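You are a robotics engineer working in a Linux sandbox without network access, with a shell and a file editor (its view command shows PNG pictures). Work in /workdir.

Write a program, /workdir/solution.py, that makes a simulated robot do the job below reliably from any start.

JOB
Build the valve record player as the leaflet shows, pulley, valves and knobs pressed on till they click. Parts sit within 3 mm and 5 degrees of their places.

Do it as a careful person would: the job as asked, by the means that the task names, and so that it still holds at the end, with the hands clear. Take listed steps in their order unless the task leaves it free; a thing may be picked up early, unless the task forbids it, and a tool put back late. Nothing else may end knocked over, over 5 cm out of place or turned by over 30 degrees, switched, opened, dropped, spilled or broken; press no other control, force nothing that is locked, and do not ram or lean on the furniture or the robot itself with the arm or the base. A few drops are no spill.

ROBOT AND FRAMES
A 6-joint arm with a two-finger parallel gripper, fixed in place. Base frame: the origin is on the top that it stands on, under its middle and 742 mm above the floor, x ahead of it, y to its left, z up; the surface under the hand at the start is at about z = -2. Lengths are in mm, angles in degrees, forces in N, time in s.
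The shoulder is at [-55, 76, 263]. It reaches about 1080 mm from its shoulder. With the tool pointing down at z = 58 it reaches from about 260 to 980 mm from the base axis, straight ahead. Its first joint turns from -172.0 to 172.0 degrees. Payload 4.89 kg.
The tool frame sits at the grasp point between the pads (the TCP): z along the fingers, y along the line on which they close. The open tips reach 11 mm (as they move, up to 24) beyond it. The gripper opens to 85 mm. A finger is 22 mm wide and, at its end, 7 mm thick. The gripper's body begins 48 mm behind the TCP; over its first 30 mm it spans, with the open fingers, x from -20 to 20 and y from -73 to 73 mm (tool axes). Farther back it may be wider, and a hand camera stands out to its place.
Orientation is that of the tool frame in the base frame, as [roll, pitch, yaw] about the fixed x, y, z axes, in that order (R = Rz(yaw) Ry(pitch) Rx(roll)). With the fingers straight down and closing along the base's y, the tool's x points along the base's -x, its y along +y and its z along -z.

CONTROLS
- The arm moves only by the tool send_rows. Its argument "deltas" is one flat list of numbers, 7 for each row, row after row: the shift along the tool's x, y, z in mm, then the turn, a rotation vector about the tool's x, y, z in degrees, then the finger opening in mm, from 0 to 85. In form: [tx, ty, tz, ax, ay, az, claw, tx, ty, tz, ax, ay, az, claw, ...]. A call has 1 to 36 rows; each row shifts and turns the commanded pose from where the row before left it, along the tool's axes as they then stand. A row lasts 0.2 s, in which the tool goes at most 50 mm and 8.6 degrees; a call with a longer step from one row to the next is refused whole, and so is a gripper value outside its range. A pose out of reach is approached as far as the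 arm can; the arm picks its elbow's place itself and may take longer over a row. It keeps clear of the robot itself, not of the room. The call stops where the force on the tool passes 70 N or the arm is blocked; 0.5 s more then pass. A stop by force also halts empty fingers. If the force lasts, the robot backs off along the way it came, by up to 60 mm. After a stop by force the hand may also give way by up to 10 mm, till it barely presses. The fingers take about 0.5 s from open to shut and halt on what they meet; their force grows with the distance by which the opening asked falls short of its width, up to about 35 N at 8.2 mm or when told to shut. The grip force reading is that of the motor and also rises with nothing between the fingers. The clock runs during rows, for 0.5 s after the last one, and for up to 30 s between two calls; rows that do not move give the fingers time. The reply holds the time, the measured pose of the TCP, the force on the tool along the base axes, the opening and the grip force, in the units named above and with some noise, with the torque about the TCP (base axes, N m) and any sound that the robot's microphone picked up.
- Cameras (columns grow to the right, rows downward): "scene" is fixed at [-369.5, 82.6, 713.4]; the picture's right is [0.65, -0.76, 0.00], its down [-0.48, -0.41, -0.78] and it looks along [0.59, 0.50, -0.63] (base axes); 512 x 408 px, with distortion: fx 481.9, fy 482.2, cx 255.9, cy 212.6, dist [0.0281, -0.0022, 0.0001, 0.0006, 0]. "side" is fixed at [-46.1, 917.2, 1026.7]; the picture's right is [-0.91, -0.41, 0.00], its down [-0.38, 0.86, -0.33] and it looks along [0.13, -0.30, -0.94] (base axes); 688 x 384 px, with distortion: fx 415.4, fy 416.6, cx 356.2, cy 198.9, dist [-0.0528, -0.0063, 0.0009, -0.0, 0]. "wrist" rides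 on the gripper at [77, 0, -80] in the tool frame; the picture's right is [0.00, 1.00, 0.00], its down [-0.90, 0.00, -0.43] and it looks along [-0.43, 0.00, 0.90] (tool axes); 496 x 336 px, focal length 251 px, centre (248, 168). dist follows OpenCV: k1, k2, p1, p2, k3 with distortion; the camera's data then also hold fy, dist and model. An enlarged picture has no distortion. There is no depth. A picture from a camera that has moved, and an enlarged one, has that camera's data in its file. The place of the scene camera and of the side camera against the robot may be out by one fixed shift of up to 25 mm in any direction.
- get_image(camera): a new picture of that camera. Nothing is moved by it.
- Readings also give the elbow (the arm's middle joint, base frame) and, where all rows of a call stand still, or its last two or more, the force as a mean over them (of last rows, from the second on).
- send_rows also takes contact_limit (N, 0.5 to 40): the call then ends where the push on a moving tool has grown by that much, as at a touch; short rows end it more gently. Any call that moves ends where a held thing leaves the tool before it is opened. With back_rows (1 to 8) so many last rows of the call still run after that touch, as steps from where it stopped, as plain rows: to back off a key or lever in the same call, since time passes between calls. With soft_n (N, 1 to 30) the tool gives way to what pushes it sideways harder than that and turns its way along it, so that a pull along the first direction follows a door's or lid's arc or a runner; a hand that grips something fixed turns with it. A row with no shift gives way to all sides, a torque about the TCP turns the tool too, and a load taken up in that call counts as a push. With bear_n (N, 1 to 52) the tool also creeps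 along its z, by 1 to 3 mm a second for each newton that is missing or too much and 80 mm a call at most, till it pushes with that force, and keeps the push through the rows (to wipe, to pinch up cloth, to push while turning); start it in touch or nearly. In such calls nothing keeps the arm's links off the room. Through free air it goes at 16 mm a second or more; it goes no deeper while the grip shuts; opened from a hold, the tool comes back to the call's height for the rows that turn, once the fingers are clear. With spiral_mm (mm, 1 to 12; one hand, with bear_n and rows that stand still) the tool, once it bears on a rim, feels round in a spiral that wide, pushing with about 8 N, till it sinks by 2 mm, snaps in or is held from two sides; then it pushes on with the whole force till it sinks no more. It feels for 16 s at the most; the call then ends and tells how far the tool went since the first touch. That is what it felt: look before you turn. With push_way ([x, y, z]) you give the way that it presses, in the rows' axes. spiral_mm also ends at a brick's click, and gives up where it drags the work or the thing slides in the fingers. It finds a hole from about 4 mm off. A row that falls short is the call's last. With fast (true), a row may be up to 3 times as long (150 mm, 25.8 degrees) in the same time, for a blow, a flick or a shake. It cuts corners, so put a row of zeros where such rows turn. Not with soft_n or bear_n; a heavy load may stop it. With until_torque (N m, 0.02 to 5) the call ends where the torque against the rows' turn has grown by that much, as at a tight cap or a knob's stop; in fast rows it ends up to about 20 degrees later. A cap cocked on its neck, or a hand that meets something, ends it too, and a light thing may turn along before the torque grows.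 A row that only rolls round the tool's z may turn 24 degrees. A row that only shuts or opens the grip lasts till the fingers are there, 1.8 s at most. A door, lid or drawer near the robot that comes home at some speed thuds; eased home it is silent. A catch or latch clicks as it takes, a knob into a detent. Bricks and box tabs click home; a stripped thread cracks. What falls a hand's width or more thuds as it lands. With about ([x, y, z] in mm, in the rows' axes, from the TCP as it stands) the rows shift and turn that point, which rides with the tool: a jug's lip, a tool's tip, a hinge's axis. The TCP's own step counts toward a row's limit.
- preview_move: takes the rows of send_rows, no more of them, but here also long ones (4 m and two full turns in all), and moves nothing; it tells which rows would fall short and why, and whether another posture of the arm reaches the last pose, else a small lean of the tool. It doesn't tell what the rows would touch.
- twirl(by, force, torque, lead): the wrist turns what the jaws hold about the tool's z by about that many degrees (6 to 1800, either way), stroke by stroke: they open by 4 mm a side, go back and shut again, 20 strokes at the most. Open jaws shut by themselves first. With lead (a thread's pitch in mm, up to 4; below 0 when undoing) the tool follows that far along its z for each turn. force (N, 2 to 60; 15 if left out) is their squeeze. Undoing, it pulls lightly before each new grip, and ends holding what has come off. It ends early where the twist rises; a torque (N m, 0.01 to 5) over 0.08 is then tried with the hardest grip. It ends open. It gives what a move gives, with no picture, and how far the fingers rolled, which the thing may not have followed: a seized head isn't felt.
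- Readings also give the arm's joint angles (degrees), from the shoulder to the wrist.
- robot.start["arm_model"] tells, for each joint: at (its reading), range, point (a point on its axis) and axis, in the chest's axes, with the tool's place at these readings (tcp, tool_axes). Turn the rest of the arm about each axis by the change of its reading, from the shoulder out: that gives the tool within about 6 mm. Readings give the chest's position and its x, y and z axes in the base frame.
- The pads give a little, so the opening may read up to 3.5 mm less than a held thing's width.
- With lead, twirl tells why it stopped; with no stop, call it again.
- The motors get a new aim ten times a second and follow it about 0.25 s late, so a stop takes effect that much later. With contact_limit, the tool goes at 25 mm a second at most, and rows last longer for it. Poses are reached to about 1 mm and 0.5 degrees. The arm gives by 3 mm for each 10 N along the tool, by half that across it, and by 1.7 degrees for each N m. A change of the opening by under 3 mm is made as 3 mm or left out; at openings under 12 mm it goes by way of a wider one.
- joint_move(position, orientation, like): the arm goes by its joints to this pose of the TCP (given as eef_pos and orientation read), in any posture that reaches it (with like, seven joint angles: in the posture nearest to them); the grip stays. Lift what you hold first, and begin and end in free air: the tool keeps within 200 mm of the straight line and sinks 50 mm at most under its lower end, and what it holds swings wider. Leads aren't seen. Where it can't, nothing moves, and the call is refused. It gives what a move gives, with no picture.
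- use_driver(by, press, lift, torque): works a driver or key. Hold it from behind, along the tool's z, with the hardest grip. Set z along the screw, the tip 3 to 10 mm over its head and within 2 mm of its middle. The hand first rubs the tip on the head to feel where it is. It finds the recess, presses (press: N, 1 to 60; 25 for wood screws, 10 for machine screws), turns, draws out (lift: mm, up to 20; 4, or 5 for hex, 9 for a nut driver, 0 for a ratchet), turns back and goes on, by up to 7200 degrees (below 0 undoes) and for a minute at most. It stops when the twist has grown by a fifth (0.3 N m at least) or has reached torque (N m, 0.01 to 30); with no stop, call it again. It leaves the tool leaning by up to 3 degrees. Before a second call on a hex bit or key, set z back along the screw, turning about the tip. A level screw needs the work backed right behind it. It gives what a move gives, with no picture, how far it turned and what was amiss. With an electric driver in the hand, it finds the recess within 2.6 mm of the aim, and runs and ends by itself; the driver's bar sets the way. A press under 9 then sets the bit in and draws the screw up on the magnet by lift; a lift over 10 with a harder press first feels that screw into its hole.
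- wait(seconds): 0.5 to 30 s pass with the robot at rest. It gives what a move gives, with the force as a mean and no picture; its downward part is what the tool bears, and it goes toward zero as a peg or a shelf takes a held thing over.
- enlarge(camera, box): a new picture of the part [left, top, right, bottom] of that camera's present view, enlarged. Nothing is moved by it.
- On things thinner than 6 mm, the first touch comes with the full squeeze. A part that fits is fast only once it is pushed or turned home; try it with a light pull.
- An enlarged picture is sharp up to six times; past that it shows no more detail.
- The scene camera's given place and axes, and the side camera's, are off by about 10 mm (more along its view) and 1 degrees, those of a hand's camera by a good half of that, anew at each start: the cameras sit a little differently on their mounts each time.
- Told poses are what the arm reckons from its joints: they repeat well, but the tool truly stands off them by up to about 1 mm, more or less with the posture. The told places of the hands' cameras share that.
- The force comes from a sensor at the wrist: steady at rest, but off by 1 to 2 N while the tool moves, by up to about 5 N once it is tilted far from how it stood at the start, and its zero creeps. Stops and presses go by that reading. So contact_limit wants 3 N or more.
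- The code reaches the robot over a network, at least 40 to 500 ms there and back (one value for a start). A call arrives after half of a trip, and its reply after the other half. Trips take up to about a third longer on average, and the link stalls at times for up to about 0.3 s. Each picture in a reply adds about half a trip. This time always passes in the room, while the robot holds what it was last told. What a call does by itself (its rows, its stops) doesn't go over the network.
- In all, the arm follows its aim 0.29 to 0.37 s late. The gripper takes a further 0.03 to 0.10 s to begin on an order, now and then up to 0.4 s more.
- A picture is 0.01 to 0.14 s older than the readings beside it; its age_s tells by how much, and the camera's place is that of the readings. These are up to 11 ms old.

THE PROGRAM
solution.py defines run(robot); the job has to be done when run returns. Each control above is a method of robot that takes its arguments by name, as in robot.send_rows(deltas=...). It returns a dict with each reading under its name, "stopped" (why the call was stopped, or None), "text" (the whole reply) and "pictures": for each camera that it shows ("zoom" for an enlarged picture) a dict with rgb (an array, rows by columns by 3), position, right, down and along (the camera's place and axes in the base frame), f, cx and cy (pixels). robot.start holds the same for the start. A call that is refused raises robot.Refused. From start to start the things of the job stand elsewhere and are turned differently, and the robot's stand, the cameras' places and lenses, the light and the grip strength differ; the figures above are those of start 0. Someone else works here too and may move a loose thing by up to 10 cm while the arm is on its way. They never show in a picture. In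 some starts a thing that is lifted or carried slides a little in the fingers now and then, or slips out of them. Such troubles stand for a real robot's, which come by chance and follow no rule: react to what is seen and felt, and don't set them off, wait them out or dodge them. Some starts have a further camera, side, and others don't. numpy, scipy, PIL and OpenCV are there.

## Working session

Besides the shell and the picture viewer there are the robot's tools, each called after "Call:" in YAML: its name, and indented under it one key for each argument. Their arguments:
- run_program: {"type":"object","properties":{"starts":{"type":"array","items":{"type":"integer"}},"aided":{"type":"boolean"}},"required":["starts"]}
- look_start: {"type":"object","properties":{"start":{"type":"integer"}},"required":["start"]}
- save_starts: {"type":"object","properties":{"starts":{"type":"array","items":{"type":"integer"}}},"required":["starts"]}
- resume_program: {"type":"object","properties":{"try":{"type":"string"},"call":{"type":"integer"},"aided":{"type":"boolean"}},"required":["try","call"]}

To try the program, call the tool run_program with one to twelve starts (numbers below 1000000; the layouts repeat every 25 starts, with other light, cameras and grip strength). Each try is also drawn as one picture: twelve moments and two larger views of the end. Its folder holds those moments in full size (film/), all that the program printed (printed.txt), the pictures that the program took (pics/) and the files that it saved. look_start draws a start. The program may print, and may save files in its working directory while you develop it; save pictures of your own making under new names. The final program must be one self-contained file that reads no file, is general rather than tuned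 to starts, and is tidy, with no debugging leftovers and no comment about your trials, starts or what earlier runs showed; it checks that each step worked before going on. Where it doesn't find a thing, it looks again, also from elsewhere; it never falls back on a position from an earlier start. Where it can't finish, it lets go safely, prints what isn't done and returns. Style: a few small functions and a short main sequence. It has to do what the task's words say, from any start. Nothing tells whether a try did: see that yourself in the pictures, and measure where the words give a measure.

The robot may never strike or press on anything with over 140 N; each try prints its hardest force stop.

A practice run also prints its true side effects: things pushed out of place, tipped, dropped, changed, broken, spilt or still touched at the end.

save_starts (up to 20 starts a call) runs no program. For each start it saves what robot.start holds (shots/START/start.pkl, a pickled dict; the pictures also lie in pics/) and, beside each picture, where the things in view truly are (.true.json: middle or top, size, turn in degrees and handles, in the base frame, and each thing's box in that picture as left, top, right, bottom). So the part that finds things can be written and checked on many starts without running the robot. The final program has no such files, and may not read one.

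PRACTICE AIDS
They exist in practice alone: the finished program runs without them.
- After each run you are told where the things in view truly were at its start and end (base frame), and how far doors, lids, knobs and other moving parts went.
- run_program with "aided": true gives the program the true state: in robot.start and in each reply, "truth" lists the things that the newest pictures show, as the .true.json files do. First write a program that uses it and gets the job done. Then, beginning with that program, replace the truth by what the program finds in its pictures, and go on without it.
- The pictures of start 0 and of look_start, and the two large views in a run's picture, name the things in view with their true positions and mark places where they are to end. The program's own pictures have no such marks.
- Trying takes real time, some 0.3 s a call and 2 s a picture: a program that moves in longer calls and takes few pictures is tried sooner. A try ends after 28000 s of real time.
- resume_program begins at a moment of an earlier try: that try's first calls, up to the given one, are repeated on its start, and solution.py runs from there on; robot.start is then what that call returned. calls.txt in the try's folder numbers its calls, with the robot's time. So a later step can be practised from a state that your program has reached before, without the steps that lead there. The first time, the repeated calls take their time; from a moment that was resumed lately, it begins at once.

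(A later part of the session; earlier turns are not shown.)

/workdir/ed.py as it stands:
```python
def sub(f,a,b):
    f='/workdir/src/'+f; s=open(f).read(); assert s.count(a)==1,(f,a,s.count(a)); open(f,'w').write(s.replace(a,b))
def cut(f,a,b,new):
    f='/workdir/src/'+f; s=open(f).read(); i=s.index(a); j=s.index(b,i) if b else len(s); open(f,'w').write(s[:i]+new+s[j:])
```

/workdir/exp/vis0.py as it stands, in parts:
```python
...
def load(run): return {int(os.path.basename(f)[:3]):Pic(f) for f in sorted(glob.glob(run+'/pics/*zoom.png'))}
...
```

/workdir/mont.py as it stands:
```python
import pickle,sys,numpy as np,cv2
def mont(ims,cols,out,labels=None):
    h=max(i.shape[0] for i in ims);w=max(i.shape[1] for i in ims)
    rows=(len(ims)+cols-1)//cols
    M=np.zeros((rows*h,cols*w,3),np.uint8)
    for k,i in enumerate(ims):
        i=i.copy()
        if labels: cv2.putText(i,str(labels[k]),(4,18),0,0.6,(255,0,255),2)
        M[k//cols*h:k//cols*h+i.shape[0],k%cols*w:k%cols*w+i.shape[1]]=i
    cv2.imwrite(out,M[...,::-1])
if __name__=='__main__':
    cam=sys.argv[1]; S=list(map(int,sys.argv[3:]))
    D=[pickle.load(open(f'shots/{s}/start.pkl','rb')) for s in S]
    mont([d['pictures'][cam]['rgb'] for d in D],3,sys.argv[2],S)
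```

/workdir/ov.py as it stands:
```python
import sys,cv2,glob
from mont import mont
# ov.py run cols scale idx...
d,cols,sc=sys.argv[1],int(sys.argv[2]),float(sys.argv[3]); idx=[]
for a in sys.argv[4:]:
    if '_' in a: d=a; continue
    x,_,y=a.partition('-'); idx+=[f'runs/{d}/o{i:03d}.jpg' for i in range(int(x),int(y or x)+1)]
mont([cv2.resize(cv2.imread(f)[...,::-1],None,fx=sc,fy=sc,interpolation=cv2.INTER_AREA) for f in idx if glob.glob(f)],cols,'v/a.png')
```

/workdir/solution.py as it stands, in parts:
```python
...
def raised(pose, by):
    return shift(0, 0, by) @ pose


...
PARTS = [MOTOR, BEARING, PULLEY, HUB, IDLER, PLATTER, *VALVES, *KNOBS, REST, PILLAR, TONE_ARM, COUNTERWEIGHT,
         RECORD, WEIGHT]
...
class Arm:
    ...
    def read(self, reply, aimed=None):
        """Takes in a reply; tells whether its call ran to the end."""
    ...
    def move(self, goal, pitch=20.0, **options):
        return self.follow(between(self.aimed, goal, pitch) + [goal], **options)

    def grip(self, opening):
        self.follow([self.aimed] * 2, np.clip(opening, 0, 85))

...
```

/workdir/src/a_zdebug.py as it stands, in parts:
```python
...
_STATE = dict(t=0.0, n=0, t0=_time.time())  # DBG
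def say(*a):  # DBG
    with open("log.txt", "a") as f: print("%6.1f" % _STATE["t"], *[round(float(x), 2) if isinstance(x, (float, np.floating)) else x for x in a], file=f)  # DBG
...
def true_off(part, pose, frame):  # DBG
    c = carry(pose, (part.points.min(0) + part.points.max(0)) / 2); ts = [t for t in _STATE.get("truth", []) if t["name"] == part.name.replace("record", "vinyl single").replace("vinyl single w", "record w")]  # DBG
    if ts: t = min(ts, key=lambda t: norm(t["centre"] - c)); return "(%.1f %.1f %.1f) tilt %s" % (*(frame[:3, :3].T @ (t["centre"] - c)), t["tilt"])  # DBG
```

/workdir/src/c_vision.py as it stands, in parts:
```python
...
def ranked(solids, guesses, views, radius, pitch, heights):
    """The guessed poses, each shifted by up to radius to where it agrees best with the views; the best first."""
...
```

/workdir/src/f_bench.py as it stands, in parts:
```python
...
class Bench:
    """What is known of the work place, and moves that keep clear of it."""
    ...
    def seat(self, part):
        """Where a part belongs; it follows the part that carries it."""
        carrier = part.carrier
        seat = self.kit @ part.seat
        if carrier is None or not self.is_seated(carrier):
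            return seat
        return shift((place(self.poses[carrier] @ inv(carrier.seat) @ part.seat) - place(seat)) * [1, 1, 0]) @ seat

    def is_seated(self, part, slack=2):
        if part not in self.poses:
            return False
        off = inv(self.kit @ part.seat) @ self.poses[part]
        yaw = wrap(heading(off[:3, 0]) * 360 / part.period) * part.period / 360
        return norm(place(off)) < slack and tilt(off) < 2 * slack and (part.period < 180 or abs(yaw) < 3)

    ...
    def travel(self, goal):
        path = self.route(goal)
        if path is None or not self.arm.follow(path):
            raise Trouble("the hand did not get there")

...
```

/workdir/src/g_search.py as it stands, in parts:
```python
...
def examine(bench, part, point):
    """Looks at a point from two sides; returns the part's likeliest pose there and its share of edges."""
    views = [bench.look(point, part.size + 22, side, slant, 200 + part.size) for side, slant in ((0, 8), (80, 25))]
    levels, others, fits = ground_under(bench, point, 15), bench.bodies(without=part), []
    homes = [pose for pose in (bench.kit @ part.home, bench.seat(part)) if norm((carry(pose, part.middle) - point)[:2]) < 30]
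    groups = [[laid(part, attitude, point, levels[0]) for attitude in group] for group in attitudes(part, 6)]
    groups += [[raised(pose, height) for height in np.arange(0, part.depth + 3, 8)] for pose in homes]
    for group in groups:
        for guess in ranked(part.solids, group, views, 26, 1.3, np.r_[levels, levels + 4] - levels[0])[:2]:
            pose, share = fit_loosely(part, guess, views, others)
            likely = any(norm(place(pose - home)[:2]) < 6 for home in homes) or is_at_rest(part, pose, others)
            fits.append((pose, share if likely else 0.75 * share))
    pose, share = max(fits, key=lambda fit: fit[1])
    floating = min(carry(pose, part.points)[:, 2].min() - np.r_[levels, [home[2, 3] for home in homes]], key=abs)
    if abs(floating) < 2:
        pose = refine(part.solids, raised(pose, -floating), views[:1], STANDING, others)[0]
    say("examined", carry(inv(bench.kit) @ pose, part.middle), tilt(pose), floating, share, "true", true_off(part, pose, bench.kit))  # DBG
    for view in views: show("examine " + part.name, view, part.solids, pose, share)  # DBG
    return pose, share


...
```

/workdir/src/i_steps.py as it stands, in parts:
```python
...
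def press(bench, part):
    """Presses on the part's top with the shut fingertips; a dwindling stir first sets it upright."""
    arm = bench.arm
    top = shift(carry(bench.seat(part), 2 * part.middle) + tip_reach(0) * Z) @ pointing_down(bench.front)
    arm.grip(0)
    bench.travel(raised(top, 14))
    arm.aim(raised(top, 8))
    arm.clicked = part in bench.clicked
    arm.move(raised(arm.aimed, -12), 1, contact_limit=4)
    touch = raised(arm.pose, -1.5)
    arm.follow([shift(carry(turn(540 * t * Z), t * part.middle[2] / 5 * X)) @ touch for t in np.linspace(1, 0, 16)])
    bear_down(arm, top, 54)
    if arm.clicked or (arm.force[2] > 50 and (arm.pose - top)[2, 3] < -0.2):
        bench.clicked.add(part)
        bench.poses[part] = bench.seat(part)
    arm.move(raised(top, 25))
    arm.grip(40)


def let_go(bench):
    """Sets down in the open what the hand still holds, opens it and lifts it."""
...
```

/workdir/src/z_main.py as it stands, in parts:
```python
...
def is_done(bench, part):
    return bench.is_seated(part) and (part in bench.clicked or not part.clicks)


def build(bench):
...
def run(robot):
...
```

```bash
cd /workdir; cat tex.py; sleep 120; tail -30 t.out; cat /tmp/bash_jobs.1000/cee91050d1da/stdout; ls -la t.out; ls
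```

```text
# re-run examine offline on the kept views: tex.py run [minshare]
from dev import *
import sys,re,dev
dev.say=lambda *a: print('   ',*[np.round(x,2) for x in a[1:5]],end=' ')
for run in sys.argv[2:]:
    V=views(run); kit,mount=calib(run); b=fakebench(int(run.split('start')[1]),kit); b.poses={}
    ns=[n for n in V if V[n].label.startswith('examine')][::2]
    for n in ns:
        if V[n].share<float(sys.argv[1]): continue
        part=[p for p in PARTS if p.name==V[n].label[8:]][0]; it=iter([V[n],V[n+1]]); b.look=lambda *a: next(it)
        point=tri(*[(v,np.array(v.rgb.shape[1::-1])/2) for v in (V[n],V[n+1])])
        if part in VALVES: part=min(VALVES,key=lambda p:norm(place(kit@p.seat)-point))
        t=time.time(); print(run[4:],n,part.name,'was %.2f'%V[n].share,end=''); print("->%.2f"%examine(b,part,point)[1],end=" "); print('%.0fs'%(time.time()-t))
start15 27 spindle hub was 0.83 [ 214.07 -235.1 33.5 ] 0.0 -0.32 0.84 ->0.84 25s
start15 32 main bearing was 0.73 [ 185.78 -162.73 22. ] 0.0 0.14 0.73 ->0.73 10s
start15 84 record was 0.87 [-252.84 66.98 52.61] 7.82 -7.28 0.65 ->0.65 17s
start15 89 record was 0.88 [ 0.6 -2.13 85.55] 5.42 -1.61 0.88 ->0.88 17s
start15 92 record was 0.79 [-2.14 1.74 77.3 ] 0.0 1.68 0.66 ->0.66 16s
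start4 27 main bearing was 0.71 [ 175.04 -211.8 22. ] 0.0 0.36 0.7 ->0.70 15s
start4 81 counterweight was 0.75 [122.79 100.56 89.1 ] 0.0 0.15 0.74 ->0.74 7s
start21 27 spindle hub was 0.72 [ 180.31 -137.99 32.21] 50.06 -0.87 0.73 ->0.73 15s
start21 32 arm pillar was 0.89 [163.72 164.26 11. ] 89.99 -0.1 0.89 ->0.89 20s
start21 37 main bearing was 0.71 [ 153.66 -244.32 13. ] 0.0 -0.57 0.71 ->0.71 11s
start21 42 arm pillar was 0.71 [ -40.34 -304.22 11.01] 89.95 -1.08 0.71 ->0.71 13s
start21 94 record was 0.92 [-244.73 56.57 48. ] 0.0 0.35 0.92 ->0.92 14s
start21 97 record was 0.95 [-245.08 56.38 48. ] 0.0 -0.06 0.95 ->0.95 14s
start21 100 record was 0.95 [-245.37 56.43 48. ] 0.0 -0.21 0.94 ->0.94 15s
start21 103 record was 0.95 [-245.29 56.27 48. ] 0.0 -0.34 0.95 ->0.95 15s
start21 106 record was 0.95 [-245.22 56.45 48. ] 0.0 -0.45 0.95 ->0.95 14s
start21 109 record was 0.95 [-245.31 56.25 48. ] 0.0 -0.44 0.95 ->0.95 14s
start21 112 record was 0.94 [-245.03 56.54 48. ] 0.0 0.63 0.94 ->0.94 14s
start21 115 record was 0.95 [-245.16 56.37 48. ] 0.0 -0.27 0.95 ->0.95 14s
start21 118 record was 0.95 [-245.23 56.31 48. ] 0.0 -0.63 0.94 ->0.94 14s
start16 28 spindle hub was 0.71 [ 245.14 -253.92 23.27] 49.43 -0.15 0.71 ->0.71 17s
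start16 33 main bearing was 0.68 [ 172.99 -233.41 13. ] 0.0 -0.16 0.68 ->0.68 14s
start16 64 control knob was 0.34 [241.92 -6.22 43.82] 119.35 -3.54 0.29 ->0.29 9s
start16 67 control knob was 0.64 [300.58 -6.92 43. ] 0.0 -0.41 0.64 ->0.64 9s
start20 34 spindle hub was 0.70 [ 310.22 -251.71 33.5 ] 0.0 -0.46 0.7 ->0.70 19s
start20 39 arm pillar was 0.84 [216.39 141.73 40.5 ] 0.0 0.02 0.84 ->0.84 28s
start20 41 main bearing was 0.36 [ 269.89 -201.26 45.35] 88.96 -3.52 0.41 ->0.41 13s
start20 46 main bearing was 0.66 [ 158.24 -265.1 13. ] 0.0 -0.19 0.66 ->0.66 12s
start20 107 record was 0.84 [ 2.41 -2.74 84.55] 4.76 -0.86 0.86 ->0.86 17s
start10 41 main bearing was 0.31 [ 198.17 -244.49 10.57] 80.0 -1.56 0.75 ->0.75 10s
-rw-r--r-- 1 agent agent 2668 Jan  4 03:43 t.out
dev.py
ed.py
exp
ih.py
lg.py
mont.py
mp.py
mq.py
off.py
old
ov.py
pics
res.py
runs
shots
solution.py
src
start0
t.out
t.py
tex.py
tr.py
v
```

```bash
cd /workdir; ls runs | tail -14; grep -c examined runs/025_start8/log.txt runs/025_start1/log.txt; ps aux | grep tex.py; cat dev.py lg.py
```

```text
023_start10
024_start13
025_start1
025_start11
025_start14
025_start15
025_start18
025_start19
025_start2
025_start4
025_start5
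025_start6
025_start7
025_start8
runs/025_start8/log.txt:36
runs/025_start1/log.txt:11
agent     5690  0.0  0.0   4320  2660 ?        S    03:47   0:00 grep tex.py
import glob,os,json,pickle,time
os.makedirs('/tmp/devw',exist_ok=True)
for f in sorted(glob.glob('/workdir/src/[a-y]_*.py')): exec(compile(open(f).read(),f,'exec'))
from mont import mont
def say(*a): print(*a)
def keep(*a): pass
def show(*a): pass
def log_reply(*a): pass
def pic(run,n,kind='zoom'):
    f=glob.glob(f'/workdir/runs/{run}/pics/{n:03d}_{kind}.png')[0]
    d=json.load(open(f[:-4]+'.json')); d['rgb']=cv2.imread(f)[...,::-1].copy(); return d
def overlay(v,solids,pose,others=(),k=2,gain=1):
    im=cv2.resize(np.clip(255*(v.rgb/255)**(1/gain),0,255).astype(np.uint8),None,fx=k,fy=k,interpolation=cv2.INTER_CUBIC)
    P,px,n=v.outline(posed(solids,pose),others)
    for p in px: cv2.circle(im,tuple(np.round(((p+.5)*k-.5)*16).astype(int).tolist()),12,(0,255,0),-1,cv2.LINE_AA,4)
    return im
def tri(*obs):
    A=np.zeros((3,3));b=np.zeros(3)
    for v,uv in obs:
        p=place(v.pose); d=unit(v.pose[:3,:3]@np.r_[(np.array(uv)-v.centre)/v.f,1]);M=np.eye(3)-np.outer(d,d);A+=M;b+=M@p
    return np.linalg.solve(A,b)
def kept(run):
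    out=[]
    with open(f'/workdir/runs/{run}/keep.pkl','rb') as f:
        while True:
            try: out.append(pickle.load(f))
            except EOFError: return out
def kview(e):
    t,_,n,label,rgb,told,pose,f,centre,ap,op,ppose,share=e
    v=View(dict(right=told[:3,0],down=told[:3,1],along=told[:3,2],position=told[:3,3],f=f,cx=centre[0]+.5,cy=centre[1]+.5,rgb=rgb),inv(told)@pose,posed(hand_solids(round(op))[4:],ap))
    v.label,v.hand,v.opening,v.fit,v.share,v.n=label,ap,op,ppose,share,n
    return v
def views(run): return {e[2]:kview(e) for e in kept(run) if e[1]=='view'}
def calib(run): return [e[2:] for e in kept(run) if e[1]=='calibration'][-1]
class FakeRobot:
    class Refused(Exception): pass
    def __init__(s,n): s.start=pickle.load(open(f'/workdir/shots/{n%25}/start.pkl','rb'))
    def preview_move(s,**k): return {}
def fakebench(n,kit=None):
    b=Bench(FakeRobot(n))
    if kit is None:
        os.chdir('/workdir'); from tr import truth; kit=truekit(truth(n%25))
    b.kit=kit; b.poses={p:kit@p.home for p in PARTS}; return b
SL={'drive motor':(320,-177),'idler wheel':(255,-107),'platter':(-245,-131.5),'record weight':(385,-37),'arm rest':(320,103),'counterweight':(385,103),'motor pulley':(385,-177),'vinyl single':(-245,56)}
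def truekit(truth):
    A=np.array([SL[t['name']] for t in truth if t['name'] in SL]); B=np.array([t['centre'][:2] for t in truth if t['name'] in SL])
    a=(A-A.mean(0))@[1,1j]; b=(B-B.mean(0))@[1,1j]; yaw=np.degrees(np.angle((b*a.conj()).sum()))
    return shift(*B.mean(0),0)@turn(yaw*Z)@shift(*-A.mean(0),0)
import sys,re,glob
# lg.py run-prefix : short digest of logs
for d in sorted(glob.glob('/workdir/runs/'+sys.argv[1]+'*')):
    L=open(d+'/log.txt').read().split('\n'); print('==',d.split('/')[-1],[l for l in L if 'real' in l][-1].split()[-1],'s real')
    for i,l in enumerate(L):
        if re.search(r'TROUBLE|SEARCH|SLID|examined|spiral [1-9]|touches| record \d|pressed 0|heard: (?!snap)|left the|slip',l) and ' view ' not in l: print(i+1,re.sub(r' +',' ',l)[:170])
```

```bash
cd /workdir; for i in $(seq 50); do [ -f /tmp/bash_jobs.1000/cee91050d1da/rc ] && break; sleep 10; done; tail -n +34 /tmp/bash_jobs.1000/cee91050d1da/stdout | cut -c1-120; head -50 /tmp/bash_jobs.1000/cee91050d1da/stdout | cut -c1-120; cat /tmp/bash_jobs.1000/cee91050d1da/stderr
```

```text
start21 32 arm pillar was 0.89 [163.72 164.26 11. ] 89.99 -0.1 0.89 ->0.89 20s
start21 37 main bearing was 0.71 [ 153.66 -244.32 13. ] 0.0 -0.57 0.71 ->0.71 11s
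start21 42 arm pillar was 0.71 [ -40.34 -304.22 11.01] 89.95 -1.08 0.71 ->0.71 13s
start21 94 record was 0.92 [-244.73 56.57 48. ] 0.0 0.35 0.92 ->0.92 14s
start21 97 record was 0.95 [-245.08 56.38 48. ] 0.0 -0.06 0.95 ->0.95 14s
start21 100 record was 0.95 [-245.37 56.43 48. ] 0.0 -0.21 0.94 ->0.94 15s
start21 103 record was 0.95 [-245.29 56.27 48. ] 0.0 -0.34 0.95 ->0.95 15s
start21 106 record was 0.95 [-245.22 56.45 48. ] 0.0 -0.45 0.95 ->0.95 14s
start21 109 record was 0.95 [-245.31 56.25 48. ] 0.0 -0.44 0.95 ->0.95 14s
start21 112 record was 0.94 [-245.03 56.54 48. ] 0.0 0.63 0.94 ->0.94 14s
start21 115 record was 0.95 [-245.16 56.37 48. ] 0.0 -0.27 0.95 ->0.95 14s
start21 118 record was 0.95 [-245.23 56.31 48. ] 0.0 -0.63 0.94 ->0.94 14s
start16 28 spindle hub was 0.71 [ 245.14 -253.92 23.27] 49.43 -0.15 0.71 ->0.71 17s
start16 33 main bearing was 0.68 [ 172.99 -233.41 13. ] 0.0 -0.16 0.68 ->0.68 14s
start16 64 control knob was 0.34 [241.92 -6.22 43.82] 119.35 -3.54 0.29 ->0.29 9s
start16 67 control knob was 0.64 [300.58 -6.92 43. ] 0.0 -0.41 0.64 ->0.64 9s
start20 34 spindle hub was 0.70 [ 310.22 -251.71 33.5 ] 0.0 -0.46 0.7 ->0.70 19s
start20 39 arm pillar was 0.84 [216.39 141.73 40.5 ] 0.0 0.02 0.84 ->0.84 28s
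start20 41 main bearing was 0.36 [ 269.89 -201.26 45.35] 88.96 -3.52 0.41 ->0.41 13s
start20 46 main bearing was 0.66 [ 158.24 -265.1 13. ] 0.0 -0.19 0.66 ->0.66 12s
start20 107 record was 0.84 [ 2.41 -2.74 84.55] 4.76 -0.86 0.86 ->0.86 17s
start10 41 main bearing was 0.31 [ 198.17 -244.49 10.57] 80.0 -1.56 0.75 ->0.75 10s
start8 28 spindle hub was 0.66 [ 328.17 -238.09 33.5 ] 0.0 -0.53 0.67 ->0.67 19s
start8 33 main bearing was 0.60 [ 255.46 -248.47 13.67] 4.6 -0.6 0.6 ->0.60 12s
start8 39 main bearing was 0.71 [ 256.08 -249.29 13. ] 0.0 -0.64 0.71 ->0.71 13s
start8 60 radio valve was 0.39 [175.23 95.55 74.38] 4.69 -3.75 0.38 ->0.38 17s
start8 63 radio valve was 0.37 [306.65 183.94 31.16] 0.0 2.16 0.35 ->0.35 17s
start8 65 radio valve was 0.34 [304.66 196.92 29.92] 29.41 3.44 0.25 ->0.25 16s
start8 67 radio valve was 0.52 [195. 158.2 8.88] 90.71 0.04 0.67 ->0.67 25s
start8 70 radio valve was 0.55 [195.37 158.09 8.86] 91.2 1.46 0.63 ->0.63 25s
start8 73 radio valve was 0.37 [306.5 192.9 26.99] 26.94 -0.04 0.29 ->0.29 17s
start8 75 radio valve was 0.47 [195.29 158.09 8.83] 91.01 0.27 0.6 ->0.60 23s
start8 78 radio valve was 0.53 [195.01 158.73 8.87] 90.74 -0.12 0.64 ->0.64 23s
start8 81 radio valve was 0.36 [307.7 189.12 29.14] 4.33 -0.12 0.28 ->0.28 16s
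start8 83 radio valve was 0.33 [306.83 183.91 28.98] 8.43 1.76 0.37 ->0.37 16s
start1 27 spindle hub was 0.77 [ 203.68 -215.7 42.5 ] 0.0 -0.73 0.77 ->0.77 23s
start1 32 main bearing was 0.70 [ 193.19 -274.45 13. ] 0.0 -0.17 0.7 ->0.70 11s
start1 62 radio valve was 0.76 [174.2 21.6 72.52] 29.14 -3.01 0.43 ->0.43 16s
start1 67 radio valve was 0.44 [181.28 12.17 72.89] 23.83 -3.68 0.4 ->0.40 16s
start1 70 radio valve was 0.63 [92.76 -4.6 58.05] 91.71 -0.59 0.74 ->0.74 15s
start1 76 radio valve was 0.62 [128.97 -21.48 58.25] 92.22 -0.21 0.73 ->0.73 16s
start1 99 counterweight was 0.44 [392.13 124.03 47.22] 76.16 0.31 0.31 ->0.31 8s
start1 102 counterweight was 0.71 [319.76 81.03 41.5 ] 0.0 0.13 0.73 ->0.73 6s
start19 27 main bearing was 0.69 [ 233.9 -241.67 10.56] 79.9 -0.92 0.69 ->0.69 11s
start19 54 radio valve was 0.70 [173.74 57.91 80.14] 4.68 0.61 0.77 ->0.77 18s
start19 60 radio valve was 0.71 [172.16 16.6 80. ] 0.0 -0.86 0.64 ->0.64 18s
start19 81 counterweight was 0.71 [120.94 100.36 89.1 ] 0.0 -0.51 0.76 ->0.76 7s
start15 27 spindle hub was 0.83 [ 214.07 -235.1 33.5 ] 0.0 -0.32 0.84 ->0.84 25s
start15 32 main bearing was 0.73 [ 185.78 -162.73 22. ] 0.0 0.14 0.73 ->0.73 10s
start15 84 record was 0.87 [-252.84 66.98 52.61] 7.82 -7.28 0.65 ->0.65 17s
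start15 89 record was 0.88 [ 0.6 -2.13 85.55] 5.42 -1.61 0.88 ->0.88 17s
start15 92 record was 0.79 [-2.14 1.74 77.3 ] 0.0 1.68 0.66 ->0.66 16s
start4 27 main bearing was 0.71 [ 175.04 -211.8 22. ] 0.0 0.36 0.7 ->0.70 15s
start4 81 counterweight was 0.75 [122.79 100.56 89.1 ] 0.0 0.15 0.74 ->0.74 7s
start21 27 spindle hub was 0.72 [ 180.31 -137.99 32.21] 50.06 -0.87 0.73 ->0.73 15s
start21 32 arm pillar was 0.89 [163.72 164.26 11. ] 89.99 -0.1 0.89 ->0.89 20s
start21 37 main bearing was 0.71 [ 153.66 -244.32 13. ] 0.0 -0.57 0.71 ->0.71 11s
start21 42 arm pillar was 0.71 [ -40.34 -304.22 11.01] 89.95 -1.08 0.71 ->0.71 13s
start21 94 record was 0.92 [-244.73 56.57 48. ] 0.0 0.35 0.92 ->0.92 14s
start21 97 record was 0.95 [-245.08 56.38 48. ] 0.0 -0.06 0.95 ->0.95 14s
start21 100 record was 0.95 [-245.37 56.43 48. ] 0.0 -0.21 0.94 ->0.94 15s
start21 103 record was 0.95 [-245.29 56.27 48. ] 0.0 -0.34 0.95 ->0.95 15s
start21 106 record was 0.95 [-245.22 56.45 48. ] 0.0 -0.45 0.95 ->0.95 14s
start21 109 record was 0.95 [-245.31 56.25 48. ] 0.0 -0.44 0.95 ->0.95 14s
start21 112 record was 0.94 [-245.03 56.54 48. ] 0.0 0.63 0.94 ->0.94 14s
start21 115 record was 0.95 [-245.16 56.37 48. ] 0.0 -0.27 0.95 ->0.95 14s
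start21 118 record was 0.95 [-245.23 56.31 48. ] 0.0 -0.63 0.94 ->0.94 14s
start16 28 spindle hub was 0.71 [ 245.14 -253.92 23.27] 49.43 -0.15 0.71 ->0.71 17s
start16 33 main bearing was 0.68 [ 172.99 -233.41 13. ] 0.0 -0.16 0.68 ->0.68 14s
start16 64 control knob was 0.34 [241.92 -6.22 43.82] 119.35 -3.54 0.29 ->0.29 9s
start16 67 control knob was 0.64 [300.58 -6.92 43. ] 0.0 -0.41 0.64 ->0.64 9s
start20 34 spindle hub was 0.70 [ 310.22 -251.71 33.5 ] 0.0 -0.46 0.7 ->0.70 19s

real	13m12.892s
user	13m4.428s
sys	0m14.398s
```

```bash
cd /workdir; cat src/*.py > solution.py; grep -n "examined" runs/025_start1/log.txt | cut -c1-170; python ov.py 025_start1 4 0.6 62 63 67 68
```

```text
66:  69.5 examined [ 399.88 -110.88   64.12] 21.69 -4.84 0.17
74: 102.5 examined [ 203.68 -215.7    42.5 ] 0.0 -0.73 0.77
79: 135.6 examined [ 254.77 -179.75   47.77] 172.45 -3.84 0.26
87: 159.9 examined [ 193.19 -274.45   13.  ] 0.0 -0.18 0.7
412: 637.0 examined [174.39  28.07  83.86] 29.09 6.31 0.76
460: 705.5 examined [172.88  10.11  78.13] 6.16 -0.87 0.44
468: 731.9 examined [92.73 -4.5  58.97] 87.57 -1.9 0.63
489: 786.2 examined [72.3  -5.09 71.97] 42.23 -1.38 0.21
497: 817.8 examined [128.88 -21.32  58.81] 87.97 -1.34 0.62
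742:1113.5 examined [394.17 137.34  50.41] 76.29 3.19 0.44
750:1131.4 examined [319.85  81.11  41.5 ] 0.0 0.23 0.71
```

View /workdir/v/a.png

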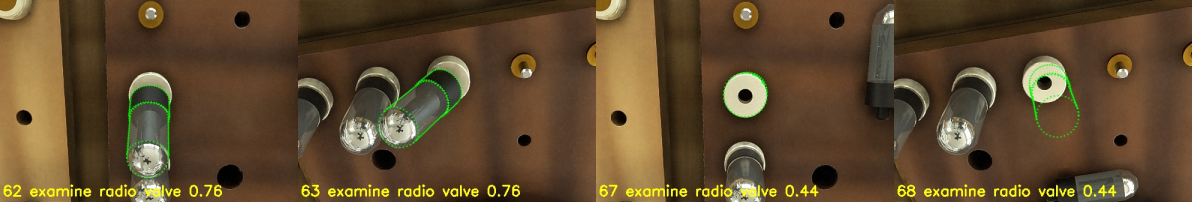

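```bash
cd /workdir; cat > t.py <<'EOF'
from ed import *
sub('g_search.py','ranked(part.solids, group, views, 26, 1.3, np.r_[levels, levels + 4] - levels[0])[:2]','ranked(part.solids, group, views, 26, 1.3, np.r_[levels, levels + 4, levels[-1] + 9] - levels[0])[:2]')
EOF
python t.py; python -u tex.py 0.7 025_start1; grep -n -B12 -A3 "SEARCH radio\|SEARCH counter" runs/025_start19/log.txt | cut -c1-150
```

```text
start1 27 spindle hub was 0.77    [ 203.68 -215.7    42.5 ] 0.0 -0.73 0.77 ->0.77 28s
start1 62 radio valve was 0.76    [174.41  28.18  83.89] 29.88 6.52 0.74 ->0.74 19s
start1 102 counterweight was 0.71    [319.76  81.03  41.5 ] 0.0 0.13 0.73 ->0.73 7s
324- 430.5     . [623.6  75.2 143.2] [ 0.4  0.  -0.2] 0.0 34.9 
325- 431.5     . [623.6  75.2 143.5] [ 0.4 -0.1 -0.6] 0.0 35.3 
326- 432.6     . [623.6  75.2 143.4] [ 0.1 -0.1 -0.2] 0.0 35.3 
327- 433.6     . [623.9  76.3 143.2] [ 0.3 -0.1  0.6] 0.0 34.9 
328- 433.6       aim [-0.03 -0.77  0.36]
329- 436.8     . [624.7  75.9 135. ] [-0.6 -0.1  1.3] 0.0 35.8 stopped in row 13: the force on the tool changed by as much as was asked; the commanded
330- 440.7     . [624.4  75.7 135.4] [-1.3  0.4  5.2] 0.0 33.9 
331- 440.7    pressed 1 54 [-1.3  0.4  5.2] [ 0.53  0.17 -0.16]
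332- 441.9     . [623.2  76.  160.1] [ 0.3 -0.7 -0.1] 0.0 34.8 
333- 443.2     . [623.2  76.  160. ] [ 0.59 -0.56 -0.13] 40.0 0.0 
334- 443.2   view 53 radio valve 0.41 real 1049
335- 443.2    off [173.66  51.65  49.  ] [ 0.06 -4.75 -0.  ] true (-0.6 5.9 -0.8) tilt 3
336: 443.2 SEARCH radio valve
337- 445.6     . [646.9  50.  224.2] [-0.26 -0.21  0.36] 40.0 0.1 
338- 449.8     . [616.3  72.1 227.9] [ 0.76 -0.33  0.89] 40.0 0.2 
339- 449.8 examined [173.33  57.93  80.14] 5.7 0.29 0.7
--
379- 503.6     . [596.2 107.6 155. ] [-0.7  0.1 -0.4] 28.7 0.0 
380- 504.9     . [596.2 107.6 155. ] [-0.5   0.24 -0.5 ] 0.0 35.2 
381- 506.8     . [596.5 107.5 150.1] [-0.46 -0.42  0.55] 0.0 35.3 
382- 507.7     . [596.6 107.5 143.6] [ 0.1 -0.7  1.4] 0.0 35.4 
383- 507.7       aim [-0.23 -0.22 -0.04]
384- 510.9     . [596.7 107.6 135.1] [-0.1 -1.3  0.7] 0.0 34.9 stopped in row 13: the force on the tool changed by as much as was asked; the commanded
385- 514.7     . [596.  108.  135.6] [-2.3 -0.4  5.9] 0.0 33.9 
386- 514.7    pressed 1 54 [-2.3 -0.4  5.9] [-0.37  0.72  0.04]
387- 516.0     . [596.1 106.6 160.7] [-0.1 -0.5 -0.2] 0.0 35.1 
388- 517.3     . [596.1 106.7 160.7] [-0.11 -0.58 -0.32] 40.0 0.1 
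389- 517.3   view 59 radio valve 0.45 real 1211
390- 517.3    off [173.06   9.98  49.  ] [-0.54 -4.42  0.  ] true (-0.5 5.7 -0.8) tilt 3
391: 517.3 SEARCH radio valve
392- 519.6     . [616.8  84.4 223.6] [-0.27 -0.24 -0.1 ] 40.0 0.1 
393- 523.9     . [586.9 107.4 227.4] [ 0.64 -0.76  0.42] 40.0 0.0 
394- 523.9 examined [173.11  15.76  80.14] 6.18 0.07 0.71
--
588- 726.3   view 79 held counterweight 0.79 real 1584
589- 727.4     . [692.3  76.4 124.1] [-0.2 -0.7  0.4] 22.0 35.2 
590- 727.4       aim [0.35 0.14 0.21]
591- 729.4     . [692.3  76.4 116.3] [ 0.7 -1.1  0.9] 22.0 35.1 
592- 729.4    entered 6.01 [ 0.7 -1.1  0.9] spiral 0
593- 730.9     . [692.8  76.5 109.2] [ 0.1 -0.7  2.4] 22.0 34.5 
594- 730.9    left [ 0.15 -0.04  0.39] [ 0.1 -0.7  2.4]
595- 732.0     . [692.8  76.5 109.2] [ 0.3 -0.6  1.8] 22.0 35.6 
596- 733.2     . [692.8  76.5 109.2] [ 0.36 -0.76  1.22] 28.7 0.1 
597- 734.5     . [692.3  76.5 132.6] [ 0.3 -0.9 -0.5] 28.7 0.1 
598- 734.5   view 80 counterweight 0.86 real 1599
599- 734.5    off [120.77 100.9   82.6 ] [ 0.02  0.59 -0.  ] true (0.4 -1.0 0.0) tilt 0
600: 734.5 SEARCH counterweight
601- 737.0     . [717.9  48.1 215. ] [-0.19 -0.17 -0.1 ] 28.7 0.1 
602- 741.2     . [692.8  77.2 220.3] [ 0.93 -0.87  0.4 ] 28.7 0.1 
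603- 741.2 examined [120.88 100.83  89.1 ] 0.0 -0.02 0.71
```

```bash
cd /workdir; sed -n 296,340p runs/025_start19/log.txt | cut -c1-170; for r in runs/025*; do echo $r $(grep -A1 "view [0-9]* radio valve" $r/log.txt | grep "off \[17" | sed 's/.*true//' | tr '\n' ' '); done
```

```text
 402.7     . [497.3  -1.9 136.6] [ 0.13 -0.31  0.13] 36.0 0.1 
 402.7   view 51 radio valve 0.54 real 950
 402.7    off [319.48  32.07  27.  ] [-0.42 -0.12  0.  ] true (0.0 0.5 -0.8) tilt 0
 403.9     . [497.8  -1.9 121.9] [-0.8 -0.6  0.8] 36.0 0.0 
 407.3     . [497.9  -2.1  61.9] [ 0.3 -0.3  0.5] 36.0 0.1 
 408.2     . [497.9  -2.   60.5] [ 0.  -0.7  0.5] 36.0 0.1 
 409.2     . [498.3  -1.1  61.7] [ 0.2 -0.6  0.5] 36.0 0.0 
 410.3     . [496.8  -1.7  61.8] [0.  0.1 0.1] 36.0 0.1 
 411.3     . [497.9  -2.1  60.4] [-0.5 -0.4  0.6] 36.0 0.0 
 411.3       aim [-0.24  0.52  0.76]
 412.6     . [497.9  -2.1  60.5] [-0.19 -0.14  0.64] 22.3 34.6 
 416.1     . [624.2  75.  108.2] [-0.1  0.3  0.9] 22.3 35.1 
 416.1    target [ 0.56 -0.06 -0.  ] 0.85
 416.1    in hand [-0.23  0.19 -0.  ] [0.   0.02 0.  ] 0.63 true (-0.4 -0.3 0.5) tilt 0
 416.1   view 52 held radio valve 0.63 real 971
 418.3     . [624.4  74.9  92. ] [ 0.3 -0.4  0.4] 22.3 35.0 
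 418.3       aim [-0.04  0.1   0.5 ]
 420.3     . [624.4  75.2  87.8] [-2.9  0.2  8.5] 22.3 35.3 
 420.3    entered 2.7 [-2.9  0.2  8.5] spiral 0
 421.4     . [624.4  75.1  87. ] [-3.7  0.  12. ] 22.3 34.9 
 421.4    left [0.04 0.1  4.5 ] [-3.7  0.  12. ]
 422.4     . [624.4  75.1  82.7] [-3.7 -0.1 10.4] 22.3 34.7  heard: snap
 422.4    pressed 1 25 [-3.7 -0.1 10.4] [0.04 0.1  0.2 ]
 423.5     . [624.4  75.1  82.7] [-0.3 -0.8  0.8] 22.3 34.9 
 424.8     . [624.4  75.1  82.6] [ 0.01 -0.65  0.94] 28.7 0.1 
 426.4     . [624.4  75.2 154.8] [-0.3  0.1 -0.1] 28.7 0.1 
 427.7     . [624.5  75.2 154.7] [-0.18 -0.17 -0.38] 0.0 36.0 
 429.6     . [623.6  75.  149.7] [ 0.05 -0.68  0.39] 0.0 35.4 
 430.5     . [623.6  75.2 143.2] [ 0.4  0.  -0.2] 0.0 34.9 
 431.5     . [623.6  75.2 143.5] [ 0.4 -0.1 -0.6] 0.0 35.3 
 432.6     . [623.6  75.2 143.4] [ 0.1 -0.1 -0.2] 0.0 35.3 
 433.6     . [623.9  76.3 143.2] [ 0.3 -0.1  0.6] 0.0 34.9 
 433.6       aim [-0.03 -0.77  0.36]
 436.8     . [624.7  75.9 135. ] [-0.6 -0.1  1.3] 0.0 35.8 stopped in row 13: the force on the tool changed by as much as was asked; the commanded pose now lies on the ro
 440.7     . [624.4  75.7 135.4] [-1.3  0.4  5.2] 0.0 33.9 
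 440.7    pressed 1 54 [-1.3  0.4  5.2] [ 0.53  0.17 -0.16]
 441.9     . [623.2  76.  160.1] [ 0.3 -0.7 -0.1] 0.0 34.8 
 443.2     . [623.2  76.  160. ] [ 0.59 -0.56 -0.13] 40.0 0.0 
 443.2   view 53 radio valve 0.41 real 1049
 443.2    off [173.66  51.65  49.  ] [ 0.06 -4.75 -0.  ] true (-0.6 5.9 -0.8) tilt 3
 443.2 SEARCH radio valve
 445.6     . [646.9  50.  224.2] [-0.26 -0.21  0.36] 40.0 0.1 
 449.8     . [616.3  72.1 227.9] [ 0.76 -0.33  0.89] 40.0 0.2 
 449.8 examined [173.33  57.93  80.14] 5.7 0.29 0.7
 449.8   view 54 examine radio valve 0.7 real 1066
runs/025_start1 (0.1 0.5 -0.4) tilt 1 (0.1 1.0 -0.4) tilt 3 (1.1 21.0 3.6) tilt 30 (-0.3 1.3 -0.3) tilt 30 (0.1 50.0 -0.4) tilt 2 (-0.2 0.7 -0.4) tilt 2
runs/025_start11 (0.2 1.4 -0.7) tilt 3 (0.6 1.0 -0.7) tilt 2 (0.6 1.6 -0.7) tilt 3
runs/025_start14 (-0.0 -0.7 -0.9) tilt 2 (0.4 0.4 -0.9) tilt 2 (0.5 0.3 -0.9) tilt 2
runs/025_start15 (-0.1 0.8 -0.7) tilt 3 (-0.2 1.3 -0.7) tilt 3 (0.2 0.8 -0.7) tilt 3
runs/025_start18 (0.3 1.1 -0.2) tilt 2 (-0.8 1.0 -0.2) tilt 2 (-1.0 1.6 -0.2) tilt 2
runs/025_start19 (-0.4 1.0 -0.8) tilt 3 (-0.6 5.9 -0.8) tilt 3 (0.0 0.4 -0.8) tilt 3 (-0.5 5.7 -0.8) tilt 3 (0.7 0.8 -0.8) tilt 2
runs/025_start2
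runs/025_start4 (-1.5 1.3 -0.2) tilt 3 (-1.4 1.1 -0.2) tilt 3 (-0.6 1.2 -0.2) tilt 2
runs/025_start5
runs/025_start6 (0.4 0.9 -0.6) tilt 3 (-0.3 0.9 -0.6) tilt 3 (0.3 1.6 -0.6) tilt 3
runs/025_start7 (0.1 0.7 -0.7) tilt 1 (0.6 1.5 -0.7) tilt 2 (0.3 0.8 -0.7) tilt 2
runs/025_start8 (21.9 66.6 -71.3) tilt 91 (7.8 5.4 -15.2) tilt 91 (7.2 -0.5 -17.7) tilt 91 (9.5 -2.0 -17.8) tilt 91 (9.3 -2.3 -17.5) tilt 91
```

```bash
cd /workdir; cat off.py; ls runs/025_start19 | grep -v jpg; python off.py 025
```

```text
# off.py prefix: the last confirm offset of each step that ended well
import sys,re,glob,collections,numpy as np
D=collections.defaultdict(list)
for d in sorted(sum((glob.glob('/workdir/runs/'+a+'*') for a in sys.argv[1:]),[])):
    L=open(d+'/log.txt').read().split('\n')
    for i,l in enumerate(L[:-1]):
        if '  off [' in l and ('STEP' in L[i+1] or 'SEARCH' in L[i+1]) and 'view' in L[i-1]:
            v=np.array(re.findall(r'\[(.*?)\]',l)[1].split(),float); n=' '.join(L[i-1].split()[3:-3])
            D[n].append(np.hypot(*v[:2]))
for n,v in D.items(): print('%-14s'%n,len(v),'median %.1f'%np.median(v),'top',np.sort(v)[-6:].round(1))
calls.txt
film
film.png
keep.pkl
log.txt
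pics
printed.txt
solution.py
drive motor    10 median 0.3 top [0.3 0.4 0.4 0.5 0.5 0.6]
main bearing   10 median 0.4 top [0.4 0.4 0.4 0.6 0.6 0.8]
motor pulley   10 median 0.5 top [0.4 0.5 0.5 0.6 0.7 0.8]
spindle hub    10 median 0.4 top [0.3 0.4 0.5 0.6 0.7 0.8]
idler wheel    10 median 0.3 top [0.3 0.3 0.4 0.4 0.5 0.6]
platter        10 median 0.6 top [0.6 0.6 1.  1.1 1.3 1.6]
radio valve    32 median 0.6 top [1.4 4.5 4.8 6.5 6.8 7. ]
control knob   18 median 0.4 top [0.7 1.  1.  1.1 1.2 1.4]
arm rest       9 median 0.3 top [0.3 0.3 0.3 0.4 0.4 0.8]
arm pillar     9 median 0.5 top [0.4 0.5 0.5 0.6 0.6 0.7]
tone arm       9 median 0.6 top [0.4 0.6 0.7 0.9 1.  1.1]
counterweight  9 median 0.6 top [0.6 0.6 0.6 0.8 0.8 1. ]
record         11 median 0.7 top [0.7 0.9 1.4 1.6 1.7 1.8]
```

```bash
cd /workdir; for r in runs/01[5-9]* runs/02[0-4]*; do echo $r $(grep -A1 "view [0-9]* radio valve" $r/log.txt | grep "off \[17" | sed 's/.*true//' | tr '\n' ' ' | cut -c1-250); done; cat runs/025_start19/printed.txt; python - <<'EOF'
import pickle
s=pickle.load(open('/workdir/shots/19/start.pkl','rb')); print(s.keys())
import json,glob
for f in glob.glob('/workdir/shots/19/pics/*.true.json')[:1]:
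    t=json.load(open(f)); print([x for x in (t if isinstance(t,list) else t['things']) if 'valve' in x['name']][0])
EOF
```

```text
runs/015_start0
runs/016_start0
runs/017_start0
runs/018_start0
runs/019_start0
runs/020_start10
runs/020_start16
runs/020_start20 611.3 off [173.21 98.34 53.2 ] [-0.39 -0.06 0. ] 626.2 off [173.33 98.17 49. ] [-0.27 -0.23 0. ] 655.6 off [173.36 56.96 53.1 ] [-0.24 0.56 0. ] 666.9 off [173.39 57.1 49. ] [-0.21 0.7 0. ] 711.5 off [174.04
runs/020_start9 597.1 off [174.68 98.78 52.8 ] [ 1.08 0.38 -0. ] 618.2 off [175.51 97.83 56. ] [-0.33 -1.91 -0. ] 699.4 off [175.19 98.37 56. ] [-0.31 -1.43 -0. ] 730.9 off [174.73 98.9 49. ] [ 1.13 0.5 -0. ] 772.2 off [172.69
runs/021_start10 545.3 off [173.33 97.8 49. ] [-0.06 -1.16 -0. ] 583.0 off [173.13 55.91 49. ] [-0.17 -1.03 -0. ] 635.7 off [173.44 14.22 49. ] [ 0.35 -0.87 -0. ]
runs/021_start12 823.4 off [173.39 98.59 49. ] [-0.35 0.3 0. ] 870.8 off [173.7 56.22 49. ] [ 0.24 -0.24 0. ] 919.9 off [173.11 13.52 49. ] [-0.49 -1.24 0. ]
runs/021_start13 453.9 off [173.33 97.6 49. ] [-0.15 -1.09 -0. ] 490.1 off [173.37 54.36 49. ] [-0.12 -2.5 0. ] 537.5 off [172.8 56.43 49. ] [-0.8 0.03 -0. ] 585.1 off [173.8 14.13 49. ] [ 0.43 -0.7 0. ]
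runs/021_start15 768.6 off [173.64 98.23 49. ] [ 0.28 -0.29 0. ] 814.1 off [172.83 56.5 49. ] [-0.8 0.45 0. ] 860.1 off [173.37 14.1 49. ] [-0.17 -0.09 -0. ]
runs/021_start16 478.7 off [173.41 97.61 49. ] [-0.08 -0.72 0. ] 507.8 off [173.15 56.77 49. ] [-0.44 0.31 0. ] 545.6 off [173.56 13.77 49. ] [-0.11 -0.9 0. ]
runs/021_start17 579.4 off [174.24 98.97 49. ] [ 0.98 0.35 -0. ] 618.3 off [173.83 56.57 49. ] [ 0.25 -0.17 -0. ] 657.7 off [173.9 14.51 49. ] [ 0.24 -0.32 -0. ]
runs/021_start21 627.5 off [173.96 98.03 49. ] [ 0.56 -0.43 0. ] 674.5 off [174.07 56.13 49. ] [ 0.41 -0.44 0. ] 713.2 off [173.98 13.95 49. ] [ 0.4 -0.58 0. ]
runs/021_start3 518.5 off [173.42 99.08 49. ] [ 0.18 0.2 -0. ] 566.9 off [174.09 56.6 49. ] [1.05 0.04 0. ] 614.6 off [174.05 15.51 49. ] [ 0.87 0.92 -0. ]
runs/022_start15
runs/023_start10
runs/024_start13
The record player is built.
dict_keys(['stopped', 'text', 'time_s', 'eef_pos', 'orientation', 'wrist_force', 'torque', 'opening', 'gripper_force', 'joint angles', 'elbow', 'chest position', 'chest axes', 'pictures', 'arm_model'])
{'name': 'radio valve', 'centre': [547.0, 41.0, 58.0], 'size': [22.0, 22.0, 62.0], 'yaw': -139.0, 'tilt': 0, 'foot_top_z': [27.0, 89.0], 'box': [192, 155, 211, 182]}
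```

```bash
cd /workdir; cat res.py; ls exp; cat exp/rest.py; grep -n "" runs/024_start13/log.txt | cut -c1-160 | grep -v "    \. " | head -60; cat runs/024_start13/printed.txt | head -40
```

```text
# res.py run start nseated body.py  -> solution.py for resume_program
import sys
from dev import *
run,n,k,body=sys.argv[1],int(sys.argv[2]),int(sys.argv[3]),sys.argv[4]
kit,mount=calib(run); model=FakeRobot(n).start['arm_model']
s=''.join(open(f).read() for f in sorted(glob.glob('/workdir/src/[a-y]_*.py')))
s+=f'''
class Resumed:
    def __init__(s,r):
        s.r=r; s.start=dict(r.wait(seconds=0.5)); s.start['arm_model']={ {k:np.array(v).tolist() for k,v in model.items()}!r}
        s.start['pictures']={{c:r.get_image(camera=c)['pictures'][c] for c in ('scene','wrist')}}
    def __getattr__(s,k): return getattr(s.r,k)
def resumed(robot):
    bench=Bench(Resumed(robot)); bench.kit=np.array({kit.tolist()}); bench.arm.mount=np.array({mount.tolist()}); bench.arm.claw=min(bench.arm.opening,85)
    bench.poses={{p:bench.kit@(p.seat if i<{k} else p.home) for i,p in enumerate(PARTS)}}; bench.clicked=set(PARTS[:{k}])
    return bench
'''
open('/workdir/solution.py','w').write(s+open(body).read())
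b1.py
b2.py
ba1.py
e1.py
e2.py
e3.py
e4.py
e5.py
e6.py
lib0.py
m1.py
r1.py
r2.py
r3.py
rest.py
vis0.py

def run(robot):
    bench=resumed(robot)
    try:
        for part, tries in product(PARTS, range(4)):
            if not is_done(bench, part):
                attempt(bench, part, advance_record if part is RECORD else advance)
    except Trouble as e: print(e)
    bench.arm.move(raised(bench.arm.aimed, 100))
2: 853.3 STEP record
4: 857.9   view 1 record 0.16 real 1356
5: 857.9    off [-248.66   53.42   47.  ] [-3.46 -2.58 -0.  ]
6: 857.9   view 2 record 0.16 real 1356
7: 857.9    off [-248.89   53.22   47.  ] [-3.69 -2.78 -0.  ]
8: 857.9 SEARCH record
11: 864.3 examined [-255.21   56.95   24.9 ] 3.26 11.92 0.33
12: 864.3   view 3 examine record 0.33 real 1374
13: 864.3   view 4 examine record 0.33 real 1374
15: 878.4   view 5 overview record 0 real 1389
16: 878.4 leads [(0.18, array([-172.,  201.,   18.])), (0.15, array([-255.,   64.,   27.]))]
19: 889.4 examined [-168.69  201.25   61.81] 49.37 -3.24 0.23
20: 889.4   view 6 examine record 0.23 real 1411
21: 889.4   view 7 examine record 0.23 real 1411
24: 911.5 examined [-257.17   57.87   21.  ] 0.0 13.0 0.23
25: 911.5   view 8 examine record 0.23 real 1439
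26: 911.5   view 9 examine record 0.23 real 1439
28: 926.8   view 10 overview record 0 real 1453
29: 926.8 leads [(0.46, array([-134.,   10.,   27.])), (0.18, array([-174.,  202.,   18.]))]
32: 939.2 examined [-134.03    9.22   49.92] 28.73 -0.41 0.86
33: 939.2   view 11 examine record 0.86 real 1478
34: 939.2   view 12 examine record 0.86 real 1478
35: 939.2 STEP record
37: 959.3   view 13 record 0.92 real 1488
38: 959.3    off [-133.47    9.     49.04] [ 0.08 -0.28 -0.  ]
46: 972.6 record 0 12 6
52: 983.4       aim [0.03 1.   0.31]
55: 987.1   record put 0 35.0
63:1001.2 TROUBLE the hand did not get there
66:1004.1 SEARCH record
69:1010.6 examined [109.4  -63.86 120.79] 51.21 4.96 0.19
70:1010.6   view 14 examine record 0.19 real 1548
71:1010.6   view 15 examine record 0.19 real 1548
73:1031.2   view 16 overview record 0 real 1562
74:1031.2 leads []
76:1037.8   view 17 overview record 0 real 1569
77:1037.8 leads []
79:1044.2   view 18 overview record 0 real 1576
80:1044.2 leads []
82:1051.3   view 19 overview record 0 real 1585
83:1051.3 leads [(0.21, array([-153.,  -18.,   27.])), (0.15, array([-147.,   26.,   27.])), (0.14, array([-35., -29.,  96.]))]
86:1063.8 examined [-138.63    3.16   48.6 ] 27.73 -0.35 0.87
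87:1063.8   view 20 examine record 0.87 real 1604
88:1063.8   view 21 examine record 0.87 real 1604
89:1063.8 STEP record
91:1078.0   view 22 record 0.77 real 1611
92:1078.0    off [-138.41    2.78   47.71] [-0.24 -0.29 -0.  ]
100:1091.2 record 0 4 6
103:1096.5       aim [ 0.22 -0.33  0.1 ]
106:1100.2   record put 0 35.0
108:1104.5   view 23 wrist 0 real 1641
109:1104.5    TRUE record [715.0, 254.0, 119.0] in hand [ 0.24 -0.09 97.15]
111:1105.7       aim [-0.11  0.17  0.09]
121:1124.8   view 24 record 0.76 real 1670
122:1124.8    off [-0.01  0.66 76.3 ] [-0.01  0.66  0.  ]
123:1124.8 STEP record weight
124:1124.8 plan record weight cost 3.3 w 52.0 tip [0.  0.  1.5] short 0 (0, 0) (0, 0) depth 15 tilt 0
127:1131.0   view 25 record weight 0.7 real 1675
128:1131.0    off [384.42 -37.62  34.99] [-0.58 -0.22 -0.01]
132:1135.3       aim [-0.13 -0.11 -0.18]
Setback with the record: the hand did not get there.
```

```bash
cd /workdir; cat > t.py <<'EOF'
from ed import *
sub('f_bench.py','off = inv(self.kit @ part.seat) @ self.poses[part]','off = inv(self.seat(part)) @ self.poses[part]')
cut('z_main.py','def run(robot):','    bench.arm.move(raised(bench.arm.aimed, 100))','''def run(robot):
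    bench = Bench(robot)
    try:
        build(bench)
        print("The record player is built.")
    except (Trouble, robot.Refused) as trouble:
        print(f"Stopped: {trouble}. Not done: {', '.join(p.name for p in PARTS if not is_done(bench, p))}.")
        with suppress(Trouble, robot.Refused):
            let_go(bench)
''')
sub('i_steps.py','''    arm.grip(0)
    bench.travel(raised(top, 14))''','''    lean_log(bench, part, "before")  # DBG
    arm.grip(0)
    bench.travel(raised(top, 14))''')
sub('i_steps.py','''    arm.move(raised(top, 25))
    arm.grip(40)
''','''    arm.move(raised(top, 25))
    arm.grip(40)
    lean_log(bench, part, "after")  # DBG
''')
s=open('src/a_zdebug.py').read()
s+='''def lean_log(bench, part, when):  # DBG
    _STATE["truth"] = bench.arm.robot.get_image(camera="wrist").get("truth", []); say("   LEAN", when, part.name, true_off(part, bench.seat(part), bench.kit))  # DBG
'''
open('src/a_zdebug.py','w').write(s)
EOF
python t.py; tail -15 src/z_main.py; cat src/*.py > solution.py; python -c "import ast;ast.parse(open('solution.py').read())"
```

```text
            if tries == 9:
                raise Trouble(f"the {part.name} will not go home")
            attempt(bench, part, advance_record if part is RECORD else advance)


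def run(robot):
    bench = Bench(robot)
    try:
        build(bench)
        print("The record player is built.")
    except (Trouble, robot.Refused) as trouble:
        print(f"Stopped: {trouble}. Not done: {', '.join(p.name for p in PARTS if not is_done(bench, p))}.")
        with suppress(Trouble, robot.Refused):
            let_go(bench)
    bench.arm.move(raised(bench.arm.aimed, 100))
```

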